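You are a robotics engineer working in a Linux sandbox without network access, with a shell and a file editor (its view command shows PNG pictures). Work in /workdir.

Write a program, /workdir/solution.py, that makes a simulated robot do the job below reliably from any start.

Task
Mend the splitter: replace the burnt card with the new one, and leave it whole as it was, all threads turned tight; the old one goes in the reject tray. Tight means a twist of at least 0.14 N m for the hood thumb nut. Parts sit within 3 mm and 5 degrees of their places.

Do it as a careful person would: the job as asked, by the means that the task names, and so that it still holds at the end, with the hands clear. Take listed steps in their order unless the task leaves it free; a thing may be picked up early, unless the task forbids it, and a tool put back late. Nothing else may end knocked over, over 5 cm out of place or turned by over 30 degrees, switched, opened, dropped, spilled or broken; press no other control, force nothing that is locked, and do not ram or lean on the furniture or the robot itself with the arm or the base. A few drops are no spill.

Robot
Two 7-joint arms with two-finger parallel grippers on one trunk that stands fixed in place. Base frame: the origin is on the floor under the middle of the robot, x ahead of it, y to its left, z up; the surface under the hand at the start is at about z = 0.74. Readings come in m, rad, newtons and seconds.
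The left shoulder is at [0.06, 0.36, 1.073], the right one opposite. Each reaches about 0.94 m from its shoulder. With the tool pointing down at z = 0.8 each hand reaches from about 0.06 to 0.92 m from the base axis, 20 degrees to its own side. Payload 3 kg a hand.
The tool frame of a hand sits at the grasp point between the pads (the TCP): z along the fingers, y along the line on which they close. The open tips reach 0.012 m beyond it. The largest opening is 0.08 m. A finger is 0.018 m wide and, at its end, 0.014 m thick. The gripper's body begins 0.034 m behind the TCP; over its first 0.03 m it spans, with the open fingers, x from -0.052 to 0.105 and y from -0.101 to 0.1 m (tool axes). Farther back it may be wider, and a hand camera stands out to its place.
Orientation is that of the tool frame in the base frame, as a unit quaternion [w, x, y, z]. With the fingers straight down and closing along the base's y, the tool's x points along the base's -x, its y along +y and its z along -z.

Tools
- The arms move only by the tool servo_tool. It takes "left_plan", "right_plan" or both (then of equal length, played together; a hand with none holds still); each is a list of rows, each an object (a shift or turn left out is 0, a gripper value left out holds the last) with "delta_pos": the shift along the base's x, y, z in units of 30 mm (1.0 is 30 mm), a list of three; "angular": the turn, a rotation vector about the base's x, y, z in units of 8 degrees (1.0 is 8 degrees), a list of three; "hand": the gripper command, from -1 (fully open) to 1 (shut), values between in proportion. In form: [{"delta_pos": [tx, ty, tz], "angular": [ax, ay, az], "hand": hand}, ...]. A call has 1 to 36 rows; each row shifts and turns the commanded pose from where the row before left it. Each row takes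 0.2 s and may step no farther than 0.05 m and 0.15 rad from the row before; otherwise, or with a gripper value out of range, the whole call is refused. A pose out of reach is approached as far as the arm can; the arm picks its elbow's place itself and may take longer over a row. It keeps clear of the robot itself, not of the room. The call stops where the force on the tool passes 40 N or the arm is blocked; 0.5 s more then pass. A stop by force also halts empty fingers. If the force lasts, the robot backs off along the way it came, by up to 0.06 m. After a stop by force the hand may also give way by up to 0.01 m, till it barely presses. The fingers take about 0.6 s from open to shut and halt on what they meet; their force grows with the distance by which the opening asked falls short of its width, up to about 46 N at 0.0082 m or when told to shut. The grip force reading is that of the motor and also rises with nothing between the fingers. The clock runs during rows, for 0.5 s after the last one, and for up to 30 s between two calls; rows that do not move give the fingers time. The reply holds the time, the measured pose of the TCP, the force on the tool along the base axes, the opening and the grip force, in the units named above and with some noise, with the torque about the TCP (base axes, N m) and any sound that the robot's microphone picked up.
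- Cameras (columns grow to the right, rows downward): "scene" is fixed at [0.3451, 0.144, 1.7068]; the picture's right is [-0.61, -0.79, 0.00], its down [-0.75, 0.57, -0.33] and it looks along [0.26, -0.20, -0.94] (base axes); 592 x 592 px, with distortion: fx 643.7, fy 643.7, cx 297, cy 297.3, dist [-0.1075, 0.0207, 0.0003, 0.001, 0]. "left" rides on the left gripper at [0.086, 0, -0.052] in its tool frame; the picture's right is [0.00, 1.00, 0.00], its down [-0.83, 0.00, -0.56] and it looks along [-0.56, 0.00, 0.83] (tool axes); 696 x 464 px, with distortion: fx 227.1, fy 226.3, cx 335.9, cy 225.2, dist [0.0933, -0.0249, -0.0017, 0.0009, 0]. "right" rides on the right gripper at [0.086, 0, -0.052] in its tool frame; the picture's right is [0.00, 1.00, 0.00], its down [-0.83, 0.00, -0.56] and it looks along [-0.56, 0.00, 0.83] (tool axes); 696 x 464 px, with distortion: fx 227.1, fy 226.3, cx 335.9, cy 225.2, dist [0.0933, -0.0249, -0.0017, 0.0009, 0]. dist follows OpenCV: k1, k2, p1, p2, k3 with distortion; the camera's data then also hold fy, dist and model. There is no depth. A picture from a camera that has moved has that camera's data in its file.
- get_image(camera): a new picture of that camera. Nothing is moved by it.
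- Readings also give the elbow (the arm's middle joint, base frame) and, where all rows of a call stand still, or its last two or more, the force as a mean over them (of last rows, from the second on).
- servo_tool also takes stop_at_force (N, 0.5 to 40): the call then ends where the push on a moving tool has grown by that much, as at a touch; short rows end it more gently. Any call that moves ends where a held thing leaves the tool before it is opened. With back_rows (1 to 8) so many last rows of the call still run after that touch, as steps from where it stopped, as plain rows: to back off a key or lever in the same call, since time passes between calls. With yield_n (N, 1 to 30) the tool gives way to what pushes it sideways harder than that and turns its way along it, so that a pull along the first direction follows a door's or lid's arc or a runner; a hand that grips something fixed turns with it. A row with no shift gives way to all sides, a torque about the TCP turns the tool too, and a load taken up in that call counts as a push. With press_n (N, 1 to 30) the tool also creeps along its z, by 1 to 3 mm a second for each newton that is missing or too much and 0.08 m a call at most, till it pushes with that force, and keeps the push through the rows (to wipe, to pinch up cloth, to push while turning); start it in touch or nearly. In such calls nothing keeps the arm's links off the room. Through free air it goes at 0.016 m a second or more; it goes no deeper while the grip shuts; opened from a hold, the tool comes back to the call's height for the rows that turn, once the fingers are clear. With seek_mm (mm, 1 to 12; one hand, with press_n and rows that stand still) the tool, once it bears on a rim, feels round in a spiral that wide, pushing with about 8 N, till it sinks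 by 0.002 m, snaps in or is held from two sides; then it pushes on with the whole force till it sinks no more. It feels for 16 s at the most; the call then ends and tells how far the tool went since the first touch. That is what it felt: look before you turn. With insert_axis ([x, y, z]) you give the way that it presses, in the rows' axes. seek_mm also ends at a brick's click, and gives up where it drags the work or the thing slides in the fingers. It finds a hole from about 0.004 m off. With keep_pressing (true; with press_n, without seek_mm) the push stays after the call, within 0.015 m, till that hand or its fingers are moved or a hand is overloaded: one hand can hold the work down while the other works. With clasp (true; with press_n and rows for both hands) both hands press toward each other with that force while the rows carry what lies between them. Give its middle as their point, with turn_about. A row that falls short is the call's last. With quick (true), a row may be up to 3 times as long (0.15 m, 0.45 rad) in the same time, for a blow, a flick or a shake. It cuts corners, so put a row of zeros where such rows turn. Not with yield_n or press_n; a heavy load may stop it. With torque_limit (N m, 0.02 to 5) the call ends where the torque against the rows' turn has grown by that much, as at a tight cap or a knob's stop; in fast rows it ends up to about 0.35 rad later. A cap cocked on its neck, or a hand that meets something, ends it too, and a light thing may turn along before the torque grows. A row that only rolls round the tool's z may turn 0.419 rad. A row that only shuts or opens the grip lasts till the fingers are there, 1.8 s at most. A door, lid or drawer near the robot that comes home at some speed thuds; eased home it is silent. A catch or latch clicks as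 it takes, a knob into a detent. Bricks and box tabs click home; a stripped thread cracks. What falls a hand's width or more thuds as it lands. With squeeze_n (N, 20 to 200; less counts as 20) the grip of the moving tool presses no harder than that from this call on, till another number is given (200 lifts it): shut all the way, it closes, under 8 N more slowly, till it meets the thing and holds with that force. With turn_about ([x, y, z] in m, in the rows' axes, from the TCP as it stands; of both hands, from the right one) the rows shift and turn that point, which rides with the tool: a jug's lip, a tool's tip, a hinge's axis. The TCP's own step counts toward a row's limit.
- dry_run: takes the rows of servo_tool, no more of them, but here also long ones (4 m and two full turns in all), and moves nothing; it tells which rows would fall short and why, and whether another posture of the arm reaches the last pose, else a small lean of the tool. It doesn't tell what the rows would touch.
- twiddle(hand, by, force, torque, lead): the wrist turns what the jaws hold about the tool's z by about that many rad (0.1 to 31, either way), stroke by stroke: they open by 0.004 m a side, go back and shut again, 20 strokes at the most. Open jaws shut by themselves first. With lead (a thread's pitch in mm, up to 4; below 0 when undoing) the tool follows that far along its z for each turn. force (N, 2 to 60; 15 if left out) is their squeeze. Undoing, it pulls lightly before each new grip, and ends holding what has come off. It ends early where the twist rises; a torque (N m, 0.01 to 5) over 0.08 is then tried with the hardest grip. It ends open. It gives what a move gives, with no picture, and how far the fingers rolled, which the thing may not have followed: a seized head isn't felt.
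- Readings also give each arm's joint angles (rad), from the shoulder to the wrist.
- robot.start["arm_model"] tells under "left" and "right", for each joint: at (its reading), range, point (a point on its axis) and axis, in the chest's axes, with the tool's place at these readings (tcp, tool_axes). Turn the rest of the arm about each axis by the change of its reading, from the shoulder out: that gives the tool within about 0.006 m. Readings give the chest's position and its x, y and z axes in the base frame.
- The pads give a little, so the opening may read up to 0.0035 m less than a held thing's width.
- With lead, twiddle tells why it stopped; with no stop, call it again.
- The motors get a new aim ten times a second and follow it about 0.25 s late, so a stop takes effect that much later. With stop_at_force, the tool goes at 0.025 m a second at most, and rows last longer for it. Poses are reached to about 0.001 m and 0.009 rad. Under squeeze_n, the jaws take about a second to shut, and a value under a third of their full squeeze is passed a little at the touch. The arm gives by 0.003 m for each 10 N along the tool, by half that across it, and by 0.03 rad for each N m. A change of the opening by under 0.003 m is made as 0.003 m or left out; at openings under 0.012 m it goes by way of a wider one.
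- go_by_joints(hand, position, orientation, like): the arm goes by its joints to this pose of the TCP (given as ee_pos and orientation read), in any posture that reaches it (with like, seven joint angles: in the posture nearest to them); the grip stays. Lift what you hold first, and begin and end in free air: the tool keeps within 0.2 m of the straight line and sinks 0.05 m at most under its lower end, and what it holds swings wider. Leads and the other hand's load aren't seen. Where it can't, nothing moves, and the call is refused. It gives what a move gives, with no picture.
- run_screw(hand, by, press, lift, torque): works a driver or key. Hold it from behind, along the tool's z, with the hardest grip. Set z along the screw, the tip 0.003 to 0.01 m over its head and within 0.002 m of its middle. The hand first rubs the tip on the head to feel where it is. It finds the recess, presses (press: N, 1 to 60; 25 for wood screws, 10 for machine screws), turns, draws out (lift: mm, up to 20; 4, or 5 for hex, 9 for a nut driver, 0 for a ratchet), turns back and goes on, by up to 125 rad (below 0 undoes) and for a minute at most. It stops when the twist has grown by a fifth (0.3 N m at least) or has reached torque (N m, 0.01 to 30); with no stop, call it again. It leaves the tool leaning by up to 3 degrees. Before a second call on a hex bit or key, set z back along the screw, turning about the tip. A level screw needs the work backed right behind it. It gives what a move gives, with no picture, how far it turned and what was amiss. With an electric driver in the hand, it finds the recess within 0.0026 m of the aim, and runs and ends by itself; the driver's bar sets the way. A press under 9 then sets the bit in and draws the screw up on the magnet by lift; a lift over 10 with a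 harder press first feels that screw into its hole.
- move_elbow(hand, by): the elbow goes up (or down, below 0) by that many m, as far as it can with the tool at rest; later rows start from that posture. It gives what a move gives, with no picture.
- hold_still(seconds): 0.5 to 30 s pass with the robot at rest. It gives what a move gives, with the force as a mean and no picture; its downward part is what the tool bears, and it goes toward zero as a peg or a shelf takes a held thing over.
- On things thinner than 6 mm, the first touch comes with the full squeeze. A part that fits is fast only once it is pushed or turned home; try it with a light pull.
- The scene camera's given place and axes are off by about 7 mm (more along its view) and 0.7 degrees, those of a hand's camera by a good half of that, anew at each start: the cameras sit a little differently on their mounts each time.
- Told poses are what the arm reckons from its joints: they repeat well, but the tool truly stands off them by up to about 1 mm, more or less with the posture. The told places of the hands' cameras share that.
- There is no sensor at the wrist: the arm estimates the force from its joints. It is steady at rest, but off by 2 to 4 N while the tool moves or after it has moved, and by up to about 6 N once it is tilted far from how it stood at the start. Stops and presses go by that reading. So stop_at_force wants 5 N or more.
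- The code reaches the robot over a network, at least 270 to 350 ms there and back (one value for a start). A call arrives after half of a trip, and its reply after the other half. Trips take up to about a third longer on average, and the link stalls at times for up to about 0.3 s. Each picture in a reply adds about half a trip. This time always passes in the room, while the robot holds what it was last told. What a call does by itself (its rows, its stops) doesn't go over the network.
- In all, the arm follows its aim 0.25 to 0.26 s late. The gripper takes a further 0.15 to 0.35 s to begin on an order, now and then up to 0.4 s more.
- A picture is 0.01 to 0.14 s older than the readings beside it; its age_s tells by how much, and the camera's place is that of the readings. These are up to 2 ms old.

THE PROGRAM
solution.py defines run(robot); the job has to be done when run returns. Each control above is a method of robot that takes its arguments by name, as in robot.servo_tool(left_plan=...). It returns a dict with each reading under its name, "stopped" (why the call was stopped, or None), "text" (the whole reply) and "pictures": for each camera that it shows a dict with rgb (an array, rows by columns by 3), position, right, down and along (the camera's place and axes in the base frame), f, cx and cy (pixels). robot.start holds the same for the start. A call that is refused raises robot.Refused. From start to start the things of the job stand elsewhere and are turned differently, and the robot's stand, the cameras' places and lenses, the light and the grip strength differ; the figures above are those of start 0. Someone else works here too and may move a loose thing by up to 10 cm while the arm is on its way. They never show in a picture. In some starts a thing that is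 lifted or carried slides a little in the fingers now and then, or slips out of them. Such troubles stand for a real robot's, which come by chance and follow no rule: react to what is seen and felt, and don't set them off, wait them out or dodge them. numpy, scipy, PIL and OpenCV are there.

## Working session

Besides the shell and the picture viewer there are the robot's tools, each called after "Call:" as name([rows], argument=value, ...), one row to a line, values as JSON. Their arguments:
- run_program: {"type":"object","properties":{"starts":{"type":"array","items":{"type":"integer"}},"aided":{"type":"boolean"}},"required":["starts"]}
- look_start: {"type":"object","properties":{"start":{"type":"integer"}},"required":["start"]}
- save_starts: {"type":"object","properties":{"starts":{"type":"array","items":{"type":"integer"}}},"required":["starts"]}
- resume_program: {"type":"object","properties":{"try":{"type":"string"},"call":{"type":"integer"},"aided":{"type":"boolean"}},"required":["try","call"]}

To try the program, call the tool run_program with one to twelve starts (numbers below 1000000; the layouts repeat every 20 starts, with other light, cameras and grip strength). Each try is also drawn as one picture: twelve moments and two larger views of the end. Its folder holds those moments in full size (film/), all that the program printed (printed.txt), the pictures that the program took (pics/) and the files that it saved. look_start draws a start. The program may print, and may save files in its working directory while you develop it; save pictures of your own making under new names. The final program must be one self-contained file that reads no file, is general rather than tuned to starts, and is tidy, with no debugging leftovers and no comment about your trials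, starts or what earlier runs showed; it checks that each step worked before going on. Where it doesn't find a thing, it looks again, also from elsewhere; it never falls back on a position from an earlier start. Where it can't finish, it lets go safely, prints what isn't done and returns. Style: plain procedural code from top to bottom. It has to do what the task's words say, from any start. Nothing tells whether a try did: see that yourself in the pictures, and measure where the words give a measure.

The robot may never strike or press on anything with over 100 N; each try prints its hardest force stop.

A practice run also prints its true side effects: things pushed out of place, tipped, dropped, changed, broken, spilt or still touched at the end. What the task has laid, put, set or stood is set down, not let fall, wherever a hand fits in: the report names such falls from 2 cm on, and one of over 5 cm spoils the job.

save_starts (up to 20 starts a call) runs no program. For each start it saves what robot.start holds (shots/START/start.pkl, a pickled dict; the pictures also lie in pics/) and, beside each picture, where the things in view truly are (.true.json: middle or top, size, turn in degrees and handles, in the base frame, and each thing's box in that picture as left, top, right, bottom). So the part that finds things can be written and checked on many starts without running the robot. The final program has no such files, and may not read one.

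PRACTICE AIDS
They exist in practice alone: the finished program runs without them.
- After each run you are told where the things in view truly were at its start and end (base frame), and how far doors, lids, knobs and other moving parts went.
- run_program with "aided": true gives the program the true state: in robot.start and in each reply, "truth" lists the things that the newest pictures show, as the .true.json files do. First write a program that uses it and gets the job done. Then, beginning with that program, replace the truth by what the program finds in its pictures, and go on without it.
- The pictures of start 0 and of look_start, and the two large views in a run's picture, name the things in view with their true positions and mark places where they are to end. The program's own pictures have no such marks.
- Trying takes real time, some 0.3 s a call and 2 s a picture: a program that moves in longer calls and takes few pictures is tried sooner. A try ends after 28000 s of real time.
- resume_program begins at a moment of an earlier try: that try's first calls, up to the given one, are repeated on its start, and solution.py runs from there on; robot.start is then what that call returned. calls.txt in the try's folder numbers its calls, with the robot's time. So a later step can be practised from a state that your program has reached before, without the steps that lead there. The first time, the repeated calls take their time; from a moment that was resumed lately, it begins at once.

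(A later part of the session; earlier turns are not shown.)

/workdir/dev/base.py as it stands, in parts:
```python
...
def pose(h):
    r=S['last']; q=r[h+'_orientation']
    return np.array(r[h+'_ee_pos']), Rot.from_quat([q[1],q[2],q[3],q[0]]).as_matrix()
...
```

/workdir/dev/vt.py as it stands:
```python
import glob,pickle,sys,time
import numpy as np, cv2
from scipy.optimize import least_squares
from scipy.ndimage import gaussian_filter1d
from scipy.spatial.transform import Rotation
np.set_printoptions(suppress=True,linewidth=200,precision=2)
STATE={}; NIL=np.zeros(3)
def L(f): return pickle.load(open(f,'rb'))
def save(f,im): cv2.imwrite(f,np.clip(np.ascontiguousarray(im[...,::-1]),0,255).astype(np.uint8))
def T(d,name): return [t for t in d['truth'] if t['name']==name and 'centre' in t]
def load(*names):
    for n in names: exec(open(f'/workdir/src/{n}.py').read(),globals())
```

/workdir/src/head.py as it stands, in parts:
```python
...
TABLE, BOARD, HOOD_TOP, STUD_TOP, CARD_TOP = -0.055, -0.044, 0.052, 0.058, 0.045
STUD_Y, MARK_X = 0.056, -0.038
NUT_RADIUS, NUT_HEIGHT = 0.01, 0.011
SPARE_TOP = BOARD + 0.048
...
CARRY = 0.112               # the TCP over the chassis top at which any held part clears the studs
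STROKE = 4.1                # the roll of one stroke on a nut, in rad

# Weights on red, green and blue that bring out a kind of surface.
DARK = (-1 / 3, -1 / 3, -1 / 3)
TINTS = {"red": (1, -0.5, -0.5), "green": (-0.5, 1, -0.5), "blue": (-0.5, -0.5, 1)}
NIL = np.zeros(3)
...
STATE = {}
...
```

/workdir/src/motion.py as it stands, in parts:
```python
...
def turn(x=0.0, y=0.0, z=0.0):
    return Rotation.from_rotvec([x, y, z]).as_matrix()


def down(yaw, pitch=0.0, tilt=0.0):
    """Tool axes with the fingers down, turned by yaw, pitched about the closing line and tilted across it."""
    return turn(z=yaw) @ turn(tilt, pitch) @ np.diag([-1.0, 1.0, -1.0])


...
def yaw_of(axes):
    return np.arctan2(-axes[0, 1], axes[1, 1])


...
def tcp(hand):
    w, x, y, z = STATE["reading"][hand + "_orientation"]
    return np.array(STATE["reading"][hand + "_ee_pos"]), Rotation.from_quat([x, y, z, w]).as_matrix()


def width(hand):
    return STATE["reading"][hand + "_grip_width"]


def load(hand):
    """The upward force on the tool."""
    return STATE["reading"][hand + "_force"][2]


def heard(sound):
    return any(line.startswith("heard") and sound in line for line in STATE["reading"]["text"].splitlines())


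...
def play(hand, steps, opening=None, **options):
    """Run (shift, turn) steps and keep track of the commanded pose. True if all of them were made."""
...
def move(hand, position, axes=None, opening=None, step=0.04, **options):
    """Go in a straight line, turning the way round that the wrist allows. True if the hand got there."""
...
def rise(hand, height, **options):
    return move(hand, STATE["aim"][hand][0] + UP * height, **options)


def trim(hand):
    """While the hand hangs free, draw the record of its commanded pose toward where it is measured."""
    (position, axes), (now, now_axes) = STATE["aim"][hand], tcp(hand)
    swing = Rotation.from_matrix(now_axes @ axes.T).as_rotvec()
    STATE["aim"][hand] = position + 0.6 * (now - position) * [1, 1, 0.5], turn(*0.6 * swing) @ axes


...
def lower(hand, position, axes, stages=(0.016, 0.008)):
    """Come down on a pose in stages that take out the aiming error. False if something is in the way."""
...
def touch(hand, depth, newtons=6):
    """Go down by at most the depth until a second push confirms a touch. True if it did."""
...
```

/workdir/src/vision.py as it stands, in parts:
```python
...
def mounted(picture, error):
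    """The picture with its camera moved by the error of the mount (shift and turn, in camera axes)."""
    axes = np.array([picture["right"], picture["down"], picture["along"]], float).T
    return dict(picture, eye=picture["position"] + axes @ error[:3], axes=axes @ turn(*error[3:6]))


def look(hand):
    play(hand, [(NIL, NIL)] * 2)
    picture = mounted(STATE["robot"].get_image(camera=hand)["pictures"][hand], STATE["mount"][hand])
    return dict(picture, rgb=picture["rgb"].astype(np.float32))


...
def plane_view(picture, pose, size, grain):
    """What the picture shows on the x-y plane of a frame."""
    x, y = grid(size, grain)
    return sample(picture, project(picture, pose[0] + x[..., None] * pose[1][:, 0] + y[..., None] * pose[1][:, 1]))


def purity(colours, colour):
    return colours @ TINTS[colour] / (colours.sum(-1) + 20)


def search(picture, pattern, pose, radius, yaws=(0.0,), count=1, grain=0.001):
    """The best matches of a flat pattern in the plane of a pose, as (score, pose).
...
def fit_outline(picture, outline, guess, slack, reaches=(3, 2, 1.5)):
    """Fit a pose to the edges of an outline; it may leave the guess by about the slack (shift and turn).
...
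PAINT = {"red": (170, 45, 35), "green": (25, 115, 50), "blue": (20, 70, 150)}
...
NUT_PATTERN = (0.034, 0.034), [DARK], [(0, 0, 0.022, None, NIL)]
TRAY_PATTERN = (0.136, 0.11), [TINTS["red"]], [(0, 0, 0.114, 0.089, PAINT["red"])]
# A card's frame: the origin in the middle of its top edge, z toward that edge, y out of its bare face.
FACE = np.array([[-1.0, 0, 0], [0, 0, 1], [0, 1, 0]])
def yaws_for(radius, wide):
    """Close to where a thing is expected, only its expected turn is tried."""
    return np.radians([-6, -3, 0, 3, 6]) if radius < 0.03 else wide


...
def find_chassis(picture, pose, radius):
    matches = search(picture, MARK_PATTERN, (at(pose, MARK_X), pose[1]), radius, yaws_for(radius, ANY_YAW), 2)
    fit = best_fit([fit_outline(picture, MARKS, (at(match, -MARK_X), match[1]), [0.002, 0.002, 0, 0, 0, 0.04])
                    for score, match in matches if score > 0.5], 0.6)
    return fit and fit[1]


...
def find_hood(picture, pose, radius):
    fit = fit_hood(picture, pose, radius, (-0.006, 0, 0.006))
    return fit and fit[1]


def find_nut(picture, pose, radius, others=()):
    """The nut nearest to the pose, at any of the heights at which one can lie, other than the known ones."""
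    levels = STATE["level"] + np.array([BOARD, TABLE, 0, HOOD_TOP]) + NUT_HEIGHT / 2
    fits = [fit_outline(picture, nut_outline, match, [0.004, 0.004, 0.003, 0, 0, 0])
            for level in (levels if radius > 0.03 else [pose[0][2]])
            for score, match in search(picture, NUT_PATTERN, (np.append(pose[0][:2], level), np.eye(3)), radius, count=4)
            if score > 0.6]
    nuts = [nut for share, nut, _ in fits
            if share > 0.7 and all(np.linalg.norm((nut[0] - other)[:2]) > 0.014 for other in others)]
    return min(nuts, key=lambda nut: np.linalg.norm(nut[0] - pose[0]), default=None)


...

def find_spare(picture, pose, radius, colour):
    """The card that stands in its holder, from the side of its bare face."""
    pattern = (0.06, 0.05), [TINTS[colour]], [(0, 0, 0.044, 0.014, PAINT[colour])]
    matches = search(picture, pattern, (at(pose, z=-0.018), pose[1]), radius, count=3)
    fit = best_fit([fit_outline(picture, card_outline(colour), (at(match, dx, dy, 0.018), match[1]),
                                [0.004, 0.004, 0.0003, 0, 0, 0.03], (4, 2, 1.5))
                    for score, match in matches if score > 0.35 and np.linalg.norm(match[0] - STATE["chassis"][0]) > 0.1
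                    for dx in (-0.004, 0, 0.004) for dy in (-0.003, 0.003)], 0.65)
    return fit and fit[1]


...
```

```bash
cd /workdir && cat > dev/tools.py <<'E'

import pickle
np.set_printoptions(suppress=True,linewidth=200)
def log(*a):
    with open('log.txt','a') as f: print(*a,file=f)
def extra(r): return [l[:170] for l in r['text'].split('\n') if not l.startswith(('left_','right_','chest','time','left j','right j','stops so far'))]
def show(h,tag=''):
    r=STATE['reading']; p,R=tcp(h)
    log(f"[{tag}] t={r['time']:.1f} p={np.round(p*1000,1)} aim={np.round((STATE['aim'][h][0]-p)*1000,1)} rv={np.round(np.degrees(Rotation.from_matrix(R@down(0).T).as_rotvec()),1)} F={r[h+'_force']} Mz={r[h+'_moment'][2]} w={r[h+'_grip_width']} {extra(r) or ''}")
def begin(robot):
    STATE.update(robot=robot,reading=robot.start,level=0.795,mount={'left':np.zeros(6),'right':np.zeros(6)})
    STATE['model']={h:{'range':[[-3.64774,2.07694]]*7} for h in ('left','right')}
    STATE['aim']={h:tcp(h) for h in ('left','right')}
def snap(c,tag):
    r=STATE['robot'].get_image(camera=c)
    d=dict(r['pictures'][c]); d['truth']=r.get('truth'); d['cam']=c
    if c!='scene': d['tool']=tcp(c); d['w']=width(c)
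    pickle.dump(d,open(f'snap_{tag}.pkl','wb'))
    return d
def tr(d,*names):
    for t in d['truth']:
        if any(n==t['name'] for n in names) and 'centre' in t: log('     T',t['name'],t['centre'],t['yaw'],t['tilt'],t['foot_top_z'])
E
cat > dev/e13.py <<'E'
def run(robot):
    begin(robot); h='right'
    H=np.array([0.6146,0.0693,0]); R=down(0)
    move(h,H+[0,0,0.858],R,step=0.02); show(h,'low')
    for x,y in [(0,0),(1.2,1.0),(-1.2,-1.0),(2,-1.5),(-2,1.5),(0.8,0),(-0.8,0),(0,1)]:
        P=H+[x/1000,y/1000,0.851]
        move(h,P+[0,0,0.012]); trim(h); lower(h,P,R,(0.005,)); touch(h,0.012); show(h,f'{x},{y} touch')
        for i in range(3):
            if tcp(h)[0][2]<0.8432: break
            play(h,[(NIL,NIL)]*2,press_n=9,seek_mm=4); show(h,'   seek'); STATE['aim'][h]=tcp(h)
        rise(h,0.012,step=0.003); show(h,'   up')
    P=H+[0.001,0.001,0.851]
    move(h,P+[0,0,0.012]); trim(h); lower(h,P,R,(0.005,)); touch(h,0.012); show(h,'last touch')
    for i in range(3):
        play(h,[(NIL,NIL)]*2,press_n=25,seek_mm=4); show(h,'   seek'); STATE['aim'][h]=tcp(h)
        if heard('snap'): break
    tr(snap(h,'end'),'card','splitter chassis')
E
cat src/head.py src/motion.py src/vision.py dev/tools.py dev/e13.py > solution.py
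```

```text
(no output)
```

Call:
resume_program(try="010_start0", call=149, aided=true)

```text
start 0: the program ran to its end; ended at 456 s after 64 calls; force stops 0; side effects: vs green is still touched; picture: runs/015_start0/film.png
truly, at the start (base frame, m): card hood middle [0.615, 0.07, 0.821], turned -90.0 degrees; card middle [0.58, -0.093, 0.777], turned -90.0 degrees; hood thumb nut middle [0.615, 0.126, 0.852], turned -90.0 degrees; hood thumb nut middle [0.615, 0.014, 0.852], turned -90.0 degrees; reject tray top [0.655, -0.185, 0.755], turned -90.0 degrees; splitter chassis middle [0.613, 0.07, 0.802], turned -90.0 degrees; reject tray middle [0.655, -0.185, 0.762], turned -90.0 degrees; repair board middle [0.625, 0.07, 0.751], turned -90.0 degrees
truly, at the end (base frame, m): card hood middle [0.636, 0.31, 0.777], turned -90.0 degrees; card middle [0.615, 0.097, 0.819], turned -90.0 degrees; card middle [0.615, 0.067, 0.819], turned -90.0 degrees; card middle [0.615, 0.037, 0.819], turned -90.0 degrees; hood thumb nut middle [0.555, 0.24, 0.756], turned 113.0 degrees; hood thumb nut middle [0.555, 0.31, 0.756], turned 113.0 degrees; burnt card middle [0.653, -0.189, 0.757], turned 5.0 degrees; reject tray top [0.655, -0.185, 0.755], turned -90.0 degrees; splitter chassis middle [0.613, 0.07, 0.802], turned -90.0 degrees; repair board middle [0.625, 0.07, 0.751], turned -90.0 degrees; splitter leaflet middle [0.864, 0.023, 0.873], turned -86.0 degrees; reject tray middle [0.655, -0.185, 0.762], turned -90.0 degrees
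```

```bash
cd /workdir && cat runs/015_start0/log.txt | cut -c1-420
```

```text
[low] t=285.8 p=[615.2  69.2 858.3] aim=[-0.6  0.1 -0.3] rv=[0.2 0.  0.5] F=[-0.5, -0.2, -0.3] Mz=-0.15 w=0.0007 
[0,0 touch] t=291.8 p=[614.6  69.3 839.1] aim=[ 0.   0.  -0.1] rv=[-0.2  0.2 -0.2] F=[-2.4, 0.4, 1.4] Mz=0.08 w=0.0007 
[   up] t=293.9 p=[614.3  69.3 850.9] aim=[0.3 0.  0.1] rv=[-0.2  0.3 -0.2] F=[-0.1, 1.1, -2.7] Mz=0.06 w=0.0007 
[1.2,1.0 touch] t=301.4 p=[615.3  69.9 844.5] aim=[0.5 0.4 0. ] rv=[ 0.2  0.  -0.2] F=[0.3, 1.5, -1.3] Mz=-0.04 w=0.0007 ["stopped in row 3 (right hand): the force on the tool changed by as much as was asked; the commanded pose now lies on the row's line, as far along as the tool got"]
[   seek] t=305.7 p=[615.1  68.7 839. ] aim=[0. 0. 0.] rv=[ 0.5  0.5 -0.2] F=[0.6, 2.4, 0.8] Mz=0.0 w=0.0007 ['the right tool went since the first touch: [-0.0002, -0.0013, -0.0051]', 'stopped in row 2 (right hand): it sank and bears again, or is held from two sides; the commanded pose is now the measured one']
[   up] t=307.5 p=[615.2  68.6 851.1] aim=[-0.1  0.1 -0.1] rv=[ 0.5  0.5 -0.2] F=[1.1, 1.9, -2.8] Mz=-0.2 w=0.0007 
[-1.2,-1.0 touch] t=315.5 p=[614.5  68.9 839.1] aim=[-1.1 -0.6  0. ] rv=[0.2 0.  0.2] F=[2.6, 0.3, -0.7] Mz=-0.16 w=0.0007 ["stopped in row 3 (right hand): the force on the tool changed by as much as was asked; the commanded pose now lies on the row's line, as far along as the tool got"]
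[   up] t=317.3 p=[613.6  68.9 851.2] aim=[-0.2 -0.6 -0.1] rv=[-0.1  0.1  0.2] F=[0.6, 0.2, -2.3] Mz=-0.05 w=0.0007 
[2,-1.5 touch] t=324.8 p=[616.5  68.  844.9] aim=[ 0.1 -0.2  0. ] rv=[ 0.1  0.  -0.2] F=[1.2, -0.2, -0.2] Mz=-0.05 w=0.0007 ["stopped in row 3 (right hand): the force on the tool changed by as much as was asked; the commanded pose now lies on the row's line, as far along as the tool got"]
[   seek] t=329.4 p=[614.5  68.8 838.9] aim=[0. 0. 0.] rv=[ 0.5 -0.5 -0.2] F=[0.4, 1.2, 0.4] Mz=-0.14 w=0.0007 ['the right tool went since the first touch: [-0.0024, 0.0007, -0.0058]', 'stopped in row 2 (right hand): it sank and bears again, or is held from two sides; the commanded pose is now the measured one']
[   up] t=331.3 p=[614.1  68.5 850.5] aim=[0.4 0.3 0.4] rv=[ 0.5 -0.5 -0.2] F=[1.0, 1.7, -3.8] Mz=-0.1 w=0.0007 
[-2,1.5 touch] t=338.7 p=[612.6  71.2 844.8] aim=[ 0.  -0.4  0. ] rv=[-0.2  0.   0.1] F=[-0.3, 0.1, 1.4] Mz=-0.13 w=0.0007 ["stopped in row 3 (right hand): the force on the tool changed by as much as was asked; the commanded pose now lies on the row's line, as far along as the tool got"]
[   seek] t=344.2 p=[613.7  74.4 835.8] aim=[0. 0. 0.] rv=[ 0.2 -0.1  0. ] F=[0.3, -0.5, 1.2] Mz=0.09 w=0.0007 ['the right tool went since the first touch: [0.001, 0.0032, -0.009]', 'stopped in row 2 (right hand): it sank and bears again, or is held from two sides; the commanded pose is now the measured one']
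[   up] t=346.2 p=[613.5  74.4 847.6] aim=[0.2 0.  0.2] rv=[ 0.3 -0.1  0. ] F=[2.7, 0.9, -1.8] Mz=-0.13 w=0.0007 
[0.8,0 touch] t=353.8 p=[615.7  69.6 843.9] aim=[-0.3 -0.3  0. ] rv=[-0.2  0.3  0. ] F=[1.7, -0.3, 0.1] Mz=-0.09 w=0.0007 ["stopped in row 3 (right hand): the force on the tool changed by as much as was asked; the commanded pose now lies on the row's line, as far along as the tool got"]
[   seek] t=356.6 p=[614.8  68.9 839. ] aim=[0. 0. 0.] rv=[ 0.  -0.2 -0.7] F=[0.2, 1.7, 1.6] Mz=0.01 w=0.0007 ['the right tool went since the first touch: [-0.0007, -0.0008, -0.0051]', 'stopped in row 2 (right hand): it sank and bears again, or is held from two sides; the commanded pose is now the measured one']
[   up] t=358.4 p=[614.8  69.3 850.5] aim=[ 0.  -0.4  0.5] rv=[ 0.1 -0.2 -0.7] F=[0.5, 0.3, -2.2] Mz=-0.05 w=0.0007 
[-0.8,0 touch] t=366.0 p=[614.7  69.  844.3] aim=[-0.9  0.3  0. ] rv=[ 0.1 -0.1  0.2] F=[-0.4, -0.7, 0.2] Mz=-0.01 w=0.0007 ["stopped in row 3 (right hand): the force on the tool changed by as much as was asked; the commanded pose now lies on the row's line, as far along as the tool got"]
[   seek] t=373.6 p=[615.4  70.7 844.1] aim=[0. 0. 0.] rv=[-1.1  0.8 -1. ] F=[-1.5, -2.4, 2.0] Mz=-0.01 w=0.0007 ['the right tool went since the first touch: [0.0011, 0.0018, 0.0001]', 'stopped in row 2 (right hand): it sank and bears again, or is held from two sides; the commanded pose is now the measured one']
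[   seek] t=390.9 p=[614.9  70.3 843.7] aim=[0.5 0.4 0.4] rv=[0.1 0.7 0. ] F=[-1.8, -5.4, 8.7] Mz=0.04 w=0.0007 ['the right tool went since the first touch: [-0.0007, -0.0004, -0.0004]']
[   seek] t=407.9 p=[614.5  69.7 843.6] aim=[0.4 0.6 0.1] rv=[1.1 1.  0. ] F=[1.1, -4.2, 6.9] Mz=-0.05 w=0.0007 ['the right tool went since the first touch: [-0.0003, -0.0006, -0.0002]']
[   up] t=409.8 p=[612.3  71.5 850.3] aim=[ 2.2 -1.8  5.3] rv=[0.9 1.7 0.3] F=[-1.3, 0.8, -4.2] Mz=-0.03 w=0.0007 
[0,1 touch] t=416.9 p=[614.4  70.  843.6] aim=[0.2 0.3 0. ] rv=[-0.2  0.3 -0.1] F=[0.0, -1.5, -0.4] Mz=0.0 w=0.0007 ["stopped in row 3 (right hand): the force on the tool changed by as much as was asked; the commanded pose now lies on the row's line, as far along as the tool got"]
[   seek] t=423.6 p=[613.6  68.2 843.9] aim=[0. 0. 0.] rv=[ 0.9 -0.6 -0.6] F=[2.2, 3.8, -1.5] Mz=0.12 w=0.0007 ['the right tool went since the first touch: [-0.0008, -0.0019, 0.0005]', 'stopped in row 2 (right hand): it sank and bears again, or is held from two sides; the commanded pose is now the measured one']
[   seek] t=441.1 p=[613.   69.1 843.1] aim=[ 0.6 -0.9  0.8] rv=[ 1.1 -1.5 -0.6] F=[-6.3, -3.2, 7.1] Mz=0.05 w=0.0007 ['the right tool went since the first touch: [-0.0006, 0.0009, -0.0002]']
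[   up] t=442.9 p=[615.6  68.1 850. ] aim=[-2.6  1.   5.1] rv=[ 1.3 -1.9 -0.6] F=[-1.0, 0.1, -3.1] Mz=0.04 w=0.0007 
[last touch] t=449.8 p=[616.1  70.1 848.9] aim=[-0.5  0.2  0. ] rv=[ 0.  -0.1 -0.2] F=[2.0, 0.2, -1.4] Mz=0.13 w=0.0007 ["stopped in row 4 (right hand): the force on the tool changed by as much as was asked; the commanded pose now lies on the row's line, as far along as the tool got"]
[   seek] t=455.0 p=[614.5  69.7 841.8] aim=[0. 0. 0.] rv=[-0.5  0.3 -0.5] F=[1.5, -1.4, 0.6] Mz=0.01 w=0.0007 ['the right tool went since the first touch: [-0.0015, -0.0008, -0.007]', 'heard: snap', 'stopped in row 2 (right hand): it sank and bears again, or is held from two sides; the commanded pose is now the measured one']
     T card [0.615, 0.097, 0.819] -90.0 0 [0.797, 0.84]
     T card [0.615, 0.067, 0.819] -90.0 0 [0.797, 0.84]
     T card [0.615, 0.037, 0.819] -90.0 0 [0.797, 0.84]
     T splitter chassis [0.613, 0.07, 0.802] -90.0 0 [0.751, 0.853]
```

```bash
cd /workdir && python - <<'E'
import json,glob,numpy as np
for s in range(20):
    T={}
    for f in glob.glob(f'shots/{s}/**/*.true.json',recursive=True):
        d=json.load(open(f))
        for t in (d if isinstance(d,list) else d.get('things',d.get('truth',[]))):
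            c=t.get('centre') or t.get('middle')
            if c: T[t['name']]=t|{'c':np.array(c)}
    if s==0: print(glob.glob(f'shots/{s}/**/*',recursive=True), T.keys())
    H=T['card hood']['c'] if 'card hood' in T else T['repair board']['c']-[0.01,0,0]
    print(s,H[:2],' | '.join(f"{n} {np.round((t['c']-H)[:2]*1000).astype(int)} {t.get('yaw')} z{t.get('foot_top_z',['',''])[1]}" for n,t in T.items() if n not in('card hood','hood thumb nut','splitter chassis','repair board')))
E
```

```text
['shots/0/start.pkl', 'shots/0/pics', 'shots/0/pics/000_scene.png', 'shots/0/pics/000_left.json', 'shots/0/pics/000_left.png', 'shots/0/pics/000_scene.json', 'shots/0/pics/000_scene.true.json', 'shots/0/pics/000_right.true.json', 'shots/0/pics/000_right.png', 'shots/0/pics/000_left.true.json', 'shots/0/pics/000_right.json'] dict_keys(['card hood', 'card', 'hood thumb nut', 'splitter chassis', 'reject tray', 'repair board'])
0 [0.615 0.07 ] card [ -35 -163] -90.0 z0.799 | reject tray [  40 -255] -90.0 z0.773
1 [0.665 0.12 ] card [ -35 -163] -90.0 z0.799 | reject tray [ -38 -261] -129.0 z0.773
2 [0.615 0.12 ] card [ -35 -163] -90.0 z0.799 | reject tray [  40 -255] -90.0 z0.773 | splitter leaflet [246 -51] -93.0 z1.005
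3 [0.615 0.12 ] card [ -35 -163] -90.0 z0.799 | reject tray [  40 -255] -90.0 z0.773
4 [0.615 0.12 ] card [ -35 -163] -90.0 z0.799 | reject tray [ -43 -242] -157.0 z0.773 | splitter leaflet [251  26] -89.0 z1.005
5 [0.615 0.07 ] card [ -35 -163] -90.0 z0.799 | reject tray [ -41 -232] 178.0 z0.773 | splitter leaflet [247  24] -85.0 z1.005
6 [0.665 0.12 ] card [ -35 -163] -90.0 z0.799 | reject tray [ -39 -255] 177.0 z0.773
7 [0.665 0.12 ] card [ -35 -163] -90.0 z0.799 | reject tray [  40 -255] -90.0 z0.773 | splitter leaflet [240 -18] -89.0 z1.005
8 [0.615 0.12 ] card [ -35 -163] -90.0 z0.799 | reject tray [  40 -255] -90.0 z0.773
9 [0.615 0.12 ] card [ -35 -163] -90.0 z0.799 | reject tray [  40 -255] -90.0 z0.773 | splitter leaflet [248  63] -85.0 z1.005
10 [0.615 0.12 ] card [ -35 -163] -90.0 z0.799 | reject tray [  40 -255] -90.0 z0.773 | splitter leaflet [232  -9] -89.0 z1.005
11 [0.615 0.12 ] card [ -35 -163] -90.0 z0.799 | reject tray [  40 -255] -90.0 z0.773
12 [0.715 0.07 ] card [ -35 -163] -90.0 z0.799 | reject tray [  40 -255] -90.0 z0.773
13 [0.615 0.12 ] card [ -35 -163] -90.0 z0.799 | reject tray [ -40 -256] 157.0 z0.773 | splitter leaflet [252  47] -93.0 z1.005
14 [0.665 0.07 ] card [ -35 -163] -90.0 z0.799 | reject tray [  18 -238] 16.0 z0.773
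15 [0.615 0.12 ] card [ -35 -163] -90.0 z0.799 | reject tray [ -77 -247] 81.0 z0.773 | splitter leaflet [251  -2] -91.0 z1.005
16 [0.615 0.12 ] card [ -35 -163] -90.0 z0.799 | reject tray [  40 -255] -90.0 z0.773 | splitter leaflet [253  79] -90.0 z1.005
17 [0.665 0.07 ] card [ -35 -163] -90.0 z0.799 | reject tray [ -67 -233] 179.0 z0.773 | splitter leaflet [253  27] -95.0 z1.005
18 [0.615 0.12 ] card [ -35 -163] -90.0 z0.799 | reject tray [  40 -255] -90.0 z0.773
19 [0.615 0.12 ] card [ -35 -163] -90.0 z0.799 | reject tray [ -62 -249] 111.0 z0.773
```

```bash
cd /workdir && python dev/mont.py $(for s in $(seq 0 19); do ls shots/$s/pics/*scene.png; done) -c 5 -s 0.62 -o tmp/m.png
```

```text
(no output)
```

View /workdir/tmp/m.png

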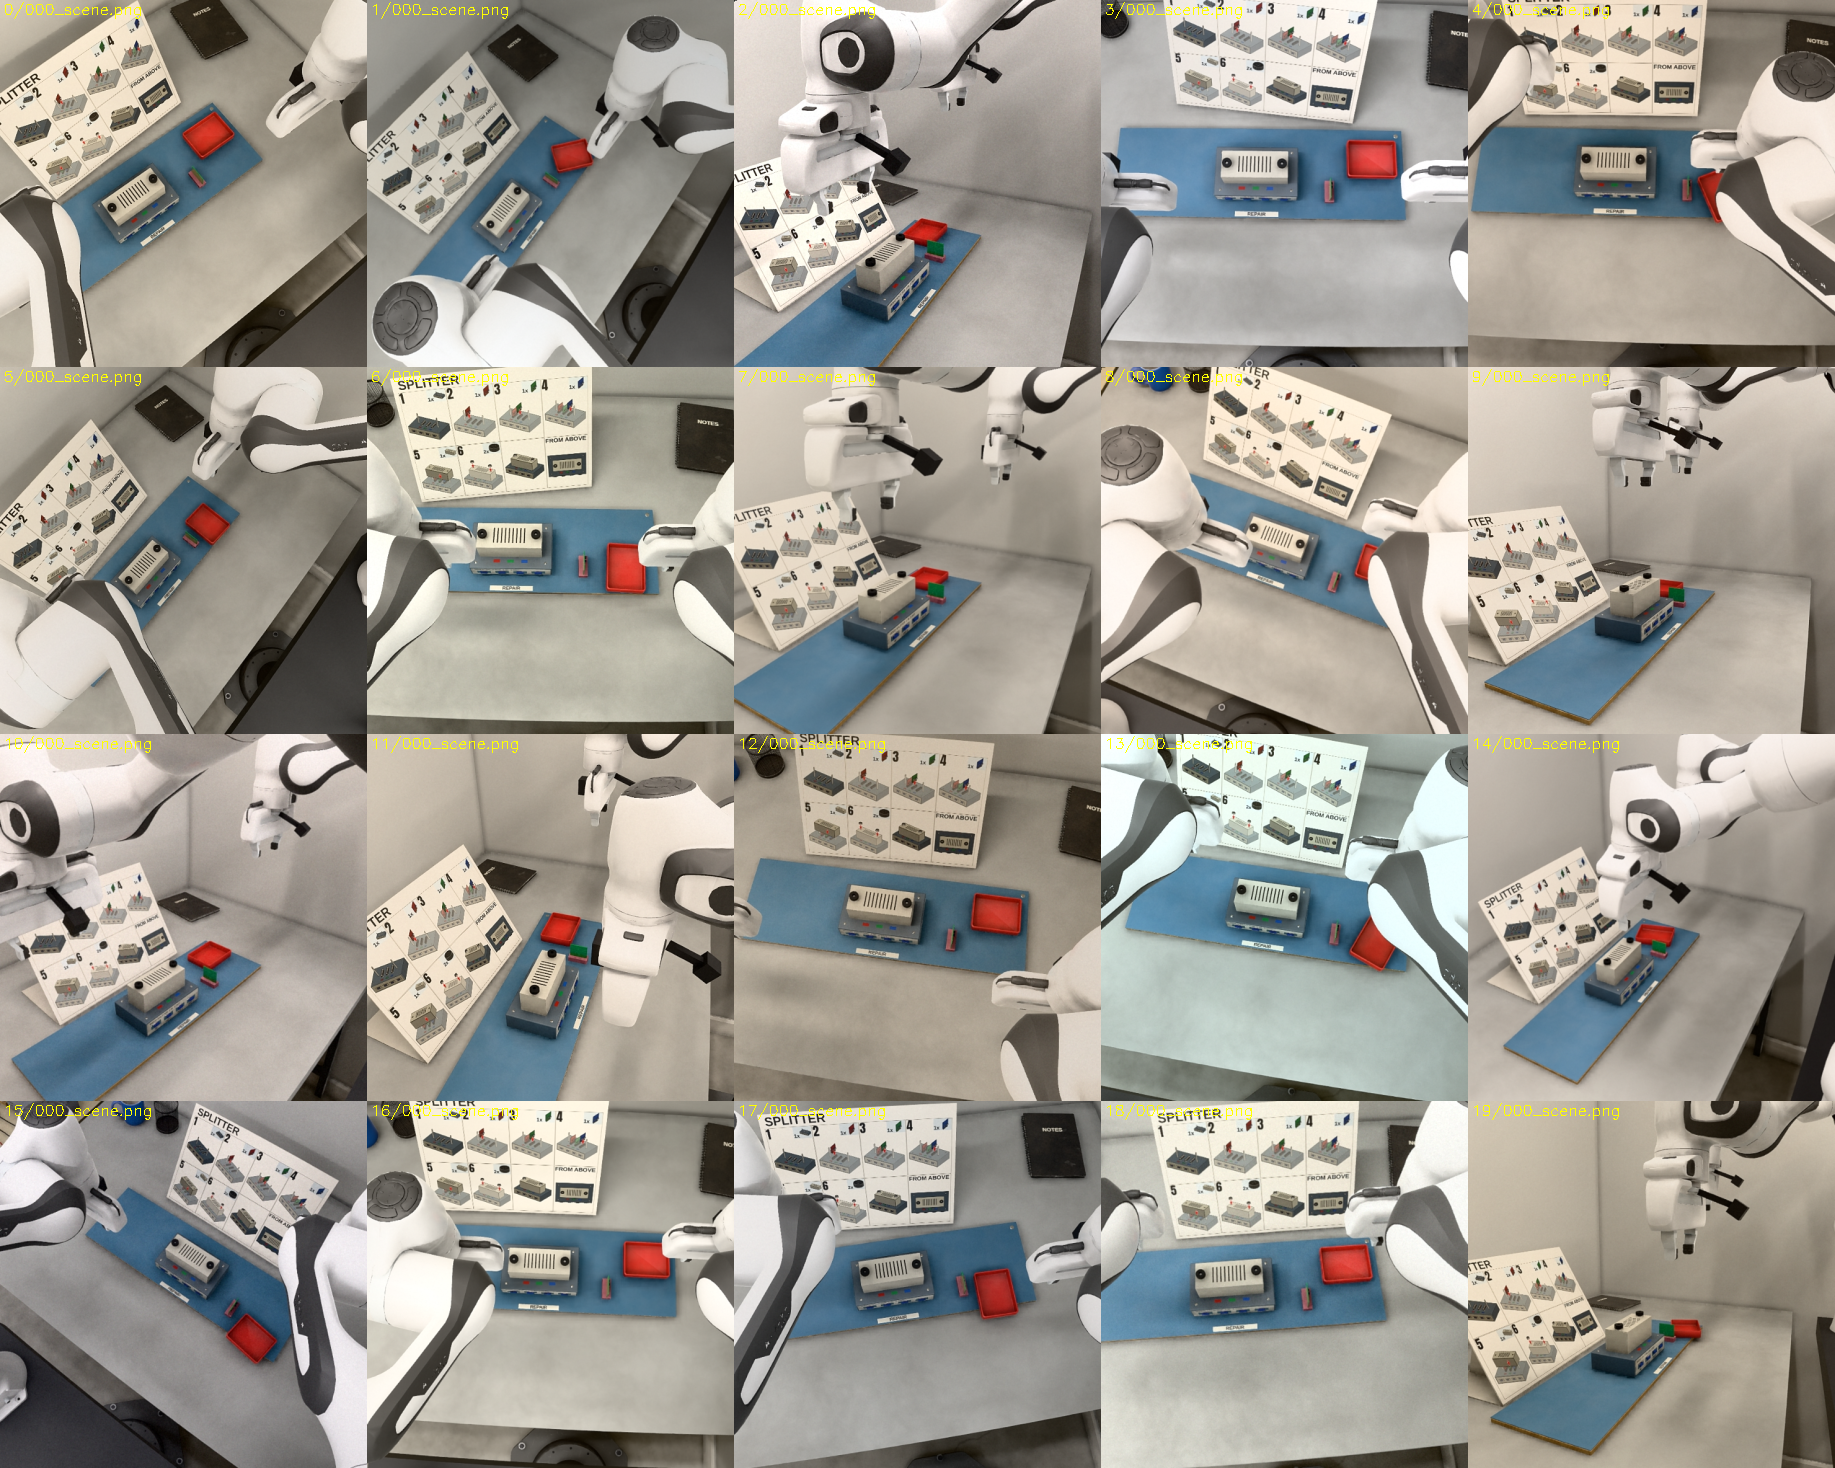

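```bash
cd /workdir && python - <<'E'
import re
p='src/vision.py'; s=open(p).read()
s=s.replace('''    play(hand, [(NIL, NIL)] * 2)
    picture = mounted''','''    play(hand, [(NIL, NIL)] * 2)
    picture = mounted''')
s=s.replace('''TRAY_PATTERN = (0.136, 0.11), [TINTS["red"]], [(0, 0, 0.114, 0.089, PAINT["red"])]
''','')
s=s[:s.index('def find_nut(')]+'''def find_splitter(picture, pose, radius):
    """The chassis under its hood; it takes both vents and marks, as a drawing can show either."""
    hood = find_hood(picture, (at(pose, z=HOOD_TOP), pose[1]), radius)
    return hood and find_chassis(picture, (at(hood, z=-HOOD_TOP), turn(z=yaw_of(hood[1]))), 0.015)


def find_nut(picture, pose, radius, others=()):
    """The nut nearest to the pose, at any of the heights at which one can lie, other than the known ones."""
    levels = STATE["level"] + np.array([BOARD, 0, HOOD_TOP]) + NUT_HEIGHT / 2
    fits = [fit_outline(picture, nut_outline, match, [0.004, 0.004, 0.004, 0, 0, 0])
            for level in (levels if radius > NEAR else [pose[0][2]])
            for score, match in search(picture, NUT_PATTERN, (np.append(pose[0][:2], level), np.eye(3)), radius, count=4)
            if score > 0.6]
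    nuts = [nut for share, nut, _ in fits
            if share > 0.7 and all(np.linalg.norm((nut[0] - other)[:2]) > 0.014 for other in others)]
    return min(nuts, key=lambda nut: np.linalg.norm(nut[0] - pose[0]), default=None)


def find_tray(picture, pose, radius):
    """The middle of a red rectangle of the tray's size, whatever lies in it."""
    size, grain = np.full(2, 2 * radius + 0.16), 0.002
    red = (purity(plane_view(picture, pose, size, grain), "red") > 0.33).astype(np.uint8)
    red = cv2.morphologyEx(red, cv2.MORPH_OPEN, np.ones((3, 3), np.uint8))
    for contour in cv2.findContours(red, cv2.RETR_EXTERNAL, cv2.CHAIN_APPROX_SIMPLE)[0]:
        middle, sides, _ = cv2.minAreaRect(contour)
        short, long = np.sort(sides) * grain
        if 0.075 < short < 0.115 and 0.1 < long < 0.14 and cv2.contourArea(contour) > 0.6 * np.prod(sides):
            return at(pose, *(np.array(middle[::-1]) - (np.array(red.shape) - 1) / 2) * grain), pose[1]
    return None


'''+s[s.index('def find_spare('):]
s=s.replace("if radius < 0.03 else wide","if radius <= NEAR else wide")
open(p,'w').write(s)
p='src/head.py'; s=open(p).read()
s=s.replace('''STROKE = 4.1                # the roll of one stroke on a nut, in rad
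''','''STROKE = 4.1                # the roll of one stroke on a nut, in rad
PITCH = 0.001               # of the studs' thread
NEAR = 0.02                 # a thing within this of where it is expected is taken to be there
''')
s=s.replace("NUT_RADIUS, NUT_HEIGHT = 0.01, 0.011","NUT_RADIUS, NUT_HEIGHT = 0.0095, 0.011")
open(p,'w').write(s)
E
cat > tmp/a.py <<'E'
exec(open('dev/vt.py').read()); load('head','motion','vision')
ML=np.r_[np.array([-2.3,-4.15,0])/1000,np.radians([0.05,0.26,-0.48])]
R='runs/010_start0/'
I=np.eye(3)
STATE.update(level=0.795,chassis=(np.array([0.615,0.07,0.795]),I))
def P(f,m=None):
    d=L(glob.glob(R+f'snap_{f:02d}*')[0]); p=mounted(d,(ML if d['cam']=='left' else np.zeros(6)) if m is None else m); p['rgb']=p['rgb'].astype(np.float32); return p
def pr(tag,f):
    t=time.time(); x=f(); t=time.time()-t
    sh=''
    if x is not None and len(x)==3: sh=round(x[0],2); x=x[1]
    print(tag,None if x is None else (x[0]*1000,np.degrees(Rotation.from_matrix(x[1]).as_rotvec())),sh,f'{t:.2f}s')
if __name__=='__main__':
  for r,hh in ((0.01,0.011),(0.0095,0.011),(0.0095,0.010),(0.0092,0.0105)):
    NUT_RADIUS,NUT_HEIGHT=r,hh; print(r,hh)
    for f in (40,41,47,48): pr(f'nut {f}',lambda:find_nut(P(f),(np.array([0.56,0.25,0.7565]),I),0.12))
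    pr('nut on',lambda:find_nut(P(54),(at(STATE['chassis'],0,.056,.0575),I),0.02))
  for f in (23,24,25,26,27,16,15,1): pr(f'tray {f}',lambda:find_tray(P(f),(np.array([0.62,-0.15,0.762]),I),0.12))
  for s in range(20):
    st=L(f'shots/{s}/start.pkl')
    for c in ('left','right'):
        p=mounted(st['pictures'][c],np.zeros(6)); p['rgb']=p['rgb'].astype(np.float32)
        pr(f'{s} {c} {p["eye"]}',lambda:find_splitter(p,(np.array([0.6,0.05,0.795]),I),0.2))
E
python tmp/a.py
```

```text
0.01 0.011
nut 40 (array([555.4 , 236.68, 750.11]), array([-0.,  0.,  0.]))  0.40s
nut 41 (array([555.63, 230.28, 749.4 ]), array([-0., -0., -0.]))  0.22s
nut 47 (array([555.32, 306.95, 750.26]), array([-0., -0., -0.]))  0.27s
nut 48 (array([555.62, 300.6 , 749.57]), array([0., 0., 0.]))  0.15s
nut on (array([618.89, 128.93, 844.77]), array([ 0.,  0., -0.]))  0.03s
0.0095 0.011
nut 40 (array([555.32, 238.16, 754.46]), array([-0.,  0.,  0.]))  0.36s
nut 41 (array([555.58, 233.  , 752.02]), array([0., 0., 0.]))  0.36s
nut 47 (array([555.26, 308.44, 754.63]), array([ 0., -0., -0.]))  0.22s
nut 48 (array([555.55, 303.36, 752.21]), array([0., 0., 0.]))  0.16s
nut on (array([617.06, 127.19, 848.58]), array([ 0.,  0., -0.]))  0.03s
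0.0095 0.01
nut 40 (array([555.31, 238.46, 755.45]), array([0., 0., 0.]))  0.42s
nut 41 (array([555.48, 235.38, 754.39]), array([ 0., -0.,  0.]))  0.23s
nut 47 (array([555.25, 308.79, 755.77]), array([0., 0., 0.]))  0.24s
nut 48 (array([555.45, 305.7 , 754.51]), array([-0., -0., -0.]))  0.15s
nut on (array([615.99, 126.17, 850.87]), array([ 0., -0., -0.]))  0.03s
0.0092 0.0105
nut 40 (array([555.26, 239.21, 757.56]), array([ 0., -0., -0.]))  0.42s
nut 41 (array([555.5 , 235.83, 754.79]), array([-0., -0.,  0.]))  0.25s
nut 47 (array([555.21, 309.53, 757.88]), array([-0., -0., -0.]))  0.40s
nut 48 (array([555.46, 306.2 , 754.96]), array([0., 0., 0.]))  0.14s
nut on (array([615.41, 125.61, 852.06]), array([-0., -0., -0.]))  0.04s
tray 23 (array([ 659., -188.,  762.]), array([0., 0., 0.]))  0.02s
tray 24 (array([ 663., -184.,  762.]), array([0., 0., 0.]))  0.02s
tray 25 (array([ 659., -185.,  762.]), array([0., 0., 0.]))  0.02s
tray 26 (array([ 660., -189.,  762.]), array([0., 0., 0.]))  0.03s
tray 27 (array([ 662., -193.,  762.]), array([0., 0., 0.]))  0.01s
tray 16 (array([ 657., -191.,  762.]), array([0., 0., 0.]))  0.09s
tray 15 None  0.04s
tray 1 (array([ 659., -188.,  762.]), array([0., 0., 0.]))  0.02s
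0 left [0.5  0.3  1.14] (array([619.04,  69.41, 792.86]), array([-0.  , -0.  ,  0.07]))  3.92s
0 right [ 0.39 -0.23  1.16] (array([616.58,  71.62, 793.58]), array([0.  , 0.  , 0.08]))  4.13s
1 left [0.45 0.34 1.14] (array([664.61, 120.59, 783.93]), array([-0.  ,  0.  ,  0.18]))  4.51s
1 right [ 0.44 -0.13  1.11] (array([668.42, 119.47, 790.69]), array([0.  , 0.  , 0.39]))  4.27s
2 left [0.5  0.26 1.08] (array([617.61, 119.07, 798.23]), array([-0.  ,  0.  ,  0.21]))  4.69s
2 right [ 0.5  -0.13  1.17] (array([614.72, 121.68, 799.91]), array([ 0. ,  0. , -0.1]))  4.65s
3 left [0.4  0.3  1.13] (array([615.42, 121.7 , 801.42]), array([0.  , 0.  , 0.23]))  4.96s
3 right [ 0.41 -0.2   1.17] (array([614.76, 126.05, 790.21]), array([ 0.  , -0.  , -0.11]))  4.36s
4 left [0.54 0.28 1.17] (array([615.83, 113.73, 791.95]), array([-0.  ,  0.  ,  0.33]))  4.30s
4 right [ 0.45 -0.12  1.08] (array([611.2 , 114.92, 793.61]), array([-0.  ,  0.  , -0.55]))  4.30s
5 left [0.5  0.3  1.14] (array([619.5 ,  69.53, 788.88]), array([ 0. ,  0. , -0.1]))  4.27s
5 right [ 0.5  -0.21  1.1 ] (array([609.36,  68.04, 797.43]), array([0.  , 0.  , 0.73]))  4.92s
6 left [0.44 0.24 1.12] (array([669.49, 120.06, 785.08]), array([-0.  , -0.  ,  0.25]))  4.64s
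6 right [ 0.44 -0.2   1.11] (array([669.14, 118.71, 788.73]), array([ 0.  , -0.  , -0.16]))  4.52s
7 left [0.49 0.3  1.11] (array([654.95, 115.44, 798.2 ]), array([-0.  ,  0.  , -0.13]))  4.04s
7 right [ 0.45 -0.23  1.1 ] (array([669.67, 121.39, 797.08]), array([ 0.  , -0.  , -0.03]))  5.10s
8 left [0.39 0.21 1.17] (array([614.1 , 118.17, 796.95]), array([-0.  ,  0.  ,  0.42]))  4.41s
8 right [ 0.51 -0.13  1.16] (array([622.02, 120.96, 792.94]), array([ 0.  , -0.  , -0.44]))  4.19s
9 left [0.47 0.24 1.13] (array([612.44, 117.8 , 794.95]), array([0.  , 0.  , 0.11]))  4.24s
9 right [ 0.52 -0.14  1.16] (array([613.09, 118.81, 793.13]), array([-0.  , -0.  ,  0.36]))  3.80s
10 left [0.51 0.37 1.12] (array([610.66, 122.3 , 787.36]), array([ 0.  ,  0.  , -0.18]))  3.17s
10 right [ 0.47 -0.23  1.14] (array([623.3 , 116.65, 787.67]), array([-0.  ,  0.  , -0.66]))  3.09s
11 left [0.34 0.28 1.08] (array([615.59, 120.86, 786.08]), array([ 0.  ,  0.  , -0.06]))  3.29s
11 right [ 0.5  -0.22  1.12] (array([620.71, 119.34, 791.82]), array([ 0.  , -0.  ,  0.69]))  3.72s
12 left [0.46 0.3  1.1 ] (array([715.08,  66.98, 799.  ]), array([-0.  , -0.  ,  0.19]))  3.96s
12 right [ 0.41 -0.24  1.09] (array([724.52,  68.46, 788.14]), array([0.  , 0.  , 0.51]))  3.44s
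13 left [0.47 0.26 1.18] (array([619.29, 122.25, 797.36]), array([-0.  , -0.  ,  0.52]))  3.42s
13 right [ 0.46 -0.12  1.15] (array([618.24, 117.17, 786.74]), array([ 0. , -0. ,  0.1]))  3.28s
14 left [0.44 0.21 1.12] (array([660.45,  70.3 , 792.79]), array([-0.  ,  0.  , -0.08]))  3.30s
14 right [ 0.53 -0.24  1.13] (array([661.47,  69.68, 802.68]), array([-0.  ,  0.  , -0.15]))  3.23s
15 left [0.41 0.31 1.09] (array([616.52, 119.84, 795.02]), array([-0. , -0. ,  0.3]))  3.05s
15 right [ 0.56 -0.17  1.13] (array([617.8 , 124.11, 788.28]), array([ 0.  ,  0.  , -0.31]))  3.30s
16 left [0.46 0.27 1.09] (array([611.79, 124.5 , 795.57]), array([-0.  ,  0.  ,  0.43]))  3.51s
16 right [ 0.49 -0.19  1.11] (array([616.02, 119.62, 800.87]), array([0. , 0. , 0.2]))  3.34s
17 left [0.55 0.23 1.16] (array([658.21,  69.54, 792.44]), array([ 0.  , -0.  , -0.09]))  3.27s
17 right [ 0.43 -0.23  1.13] (array([667.99,  67.34, 789.01]), array([0.  , 0.  , 0.31]))  3.09s
18 left [0.48 0.28 1.15] (array([620.5 , 117.28, 792.34]), array([ 0.  ,  0.  , -0.24]))  3.19s
18 right [ 0.46 -0.17  1.15] (array([616.27, 118.06, 795.21]), array([ 0.  , -0.  , -0.42]))  3.10s
19 left [0.35 0.27 1.09] (array([611.46, 115.54, 795.86]), array([-0.  , -0.  ,  0.12]))  3.28s
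19 right [ 0.42 -0.13  1.17] (array([615.44, 117.3 , 791.74]), array([-0.  , -0.  ,  0.28]))  3.70s
```

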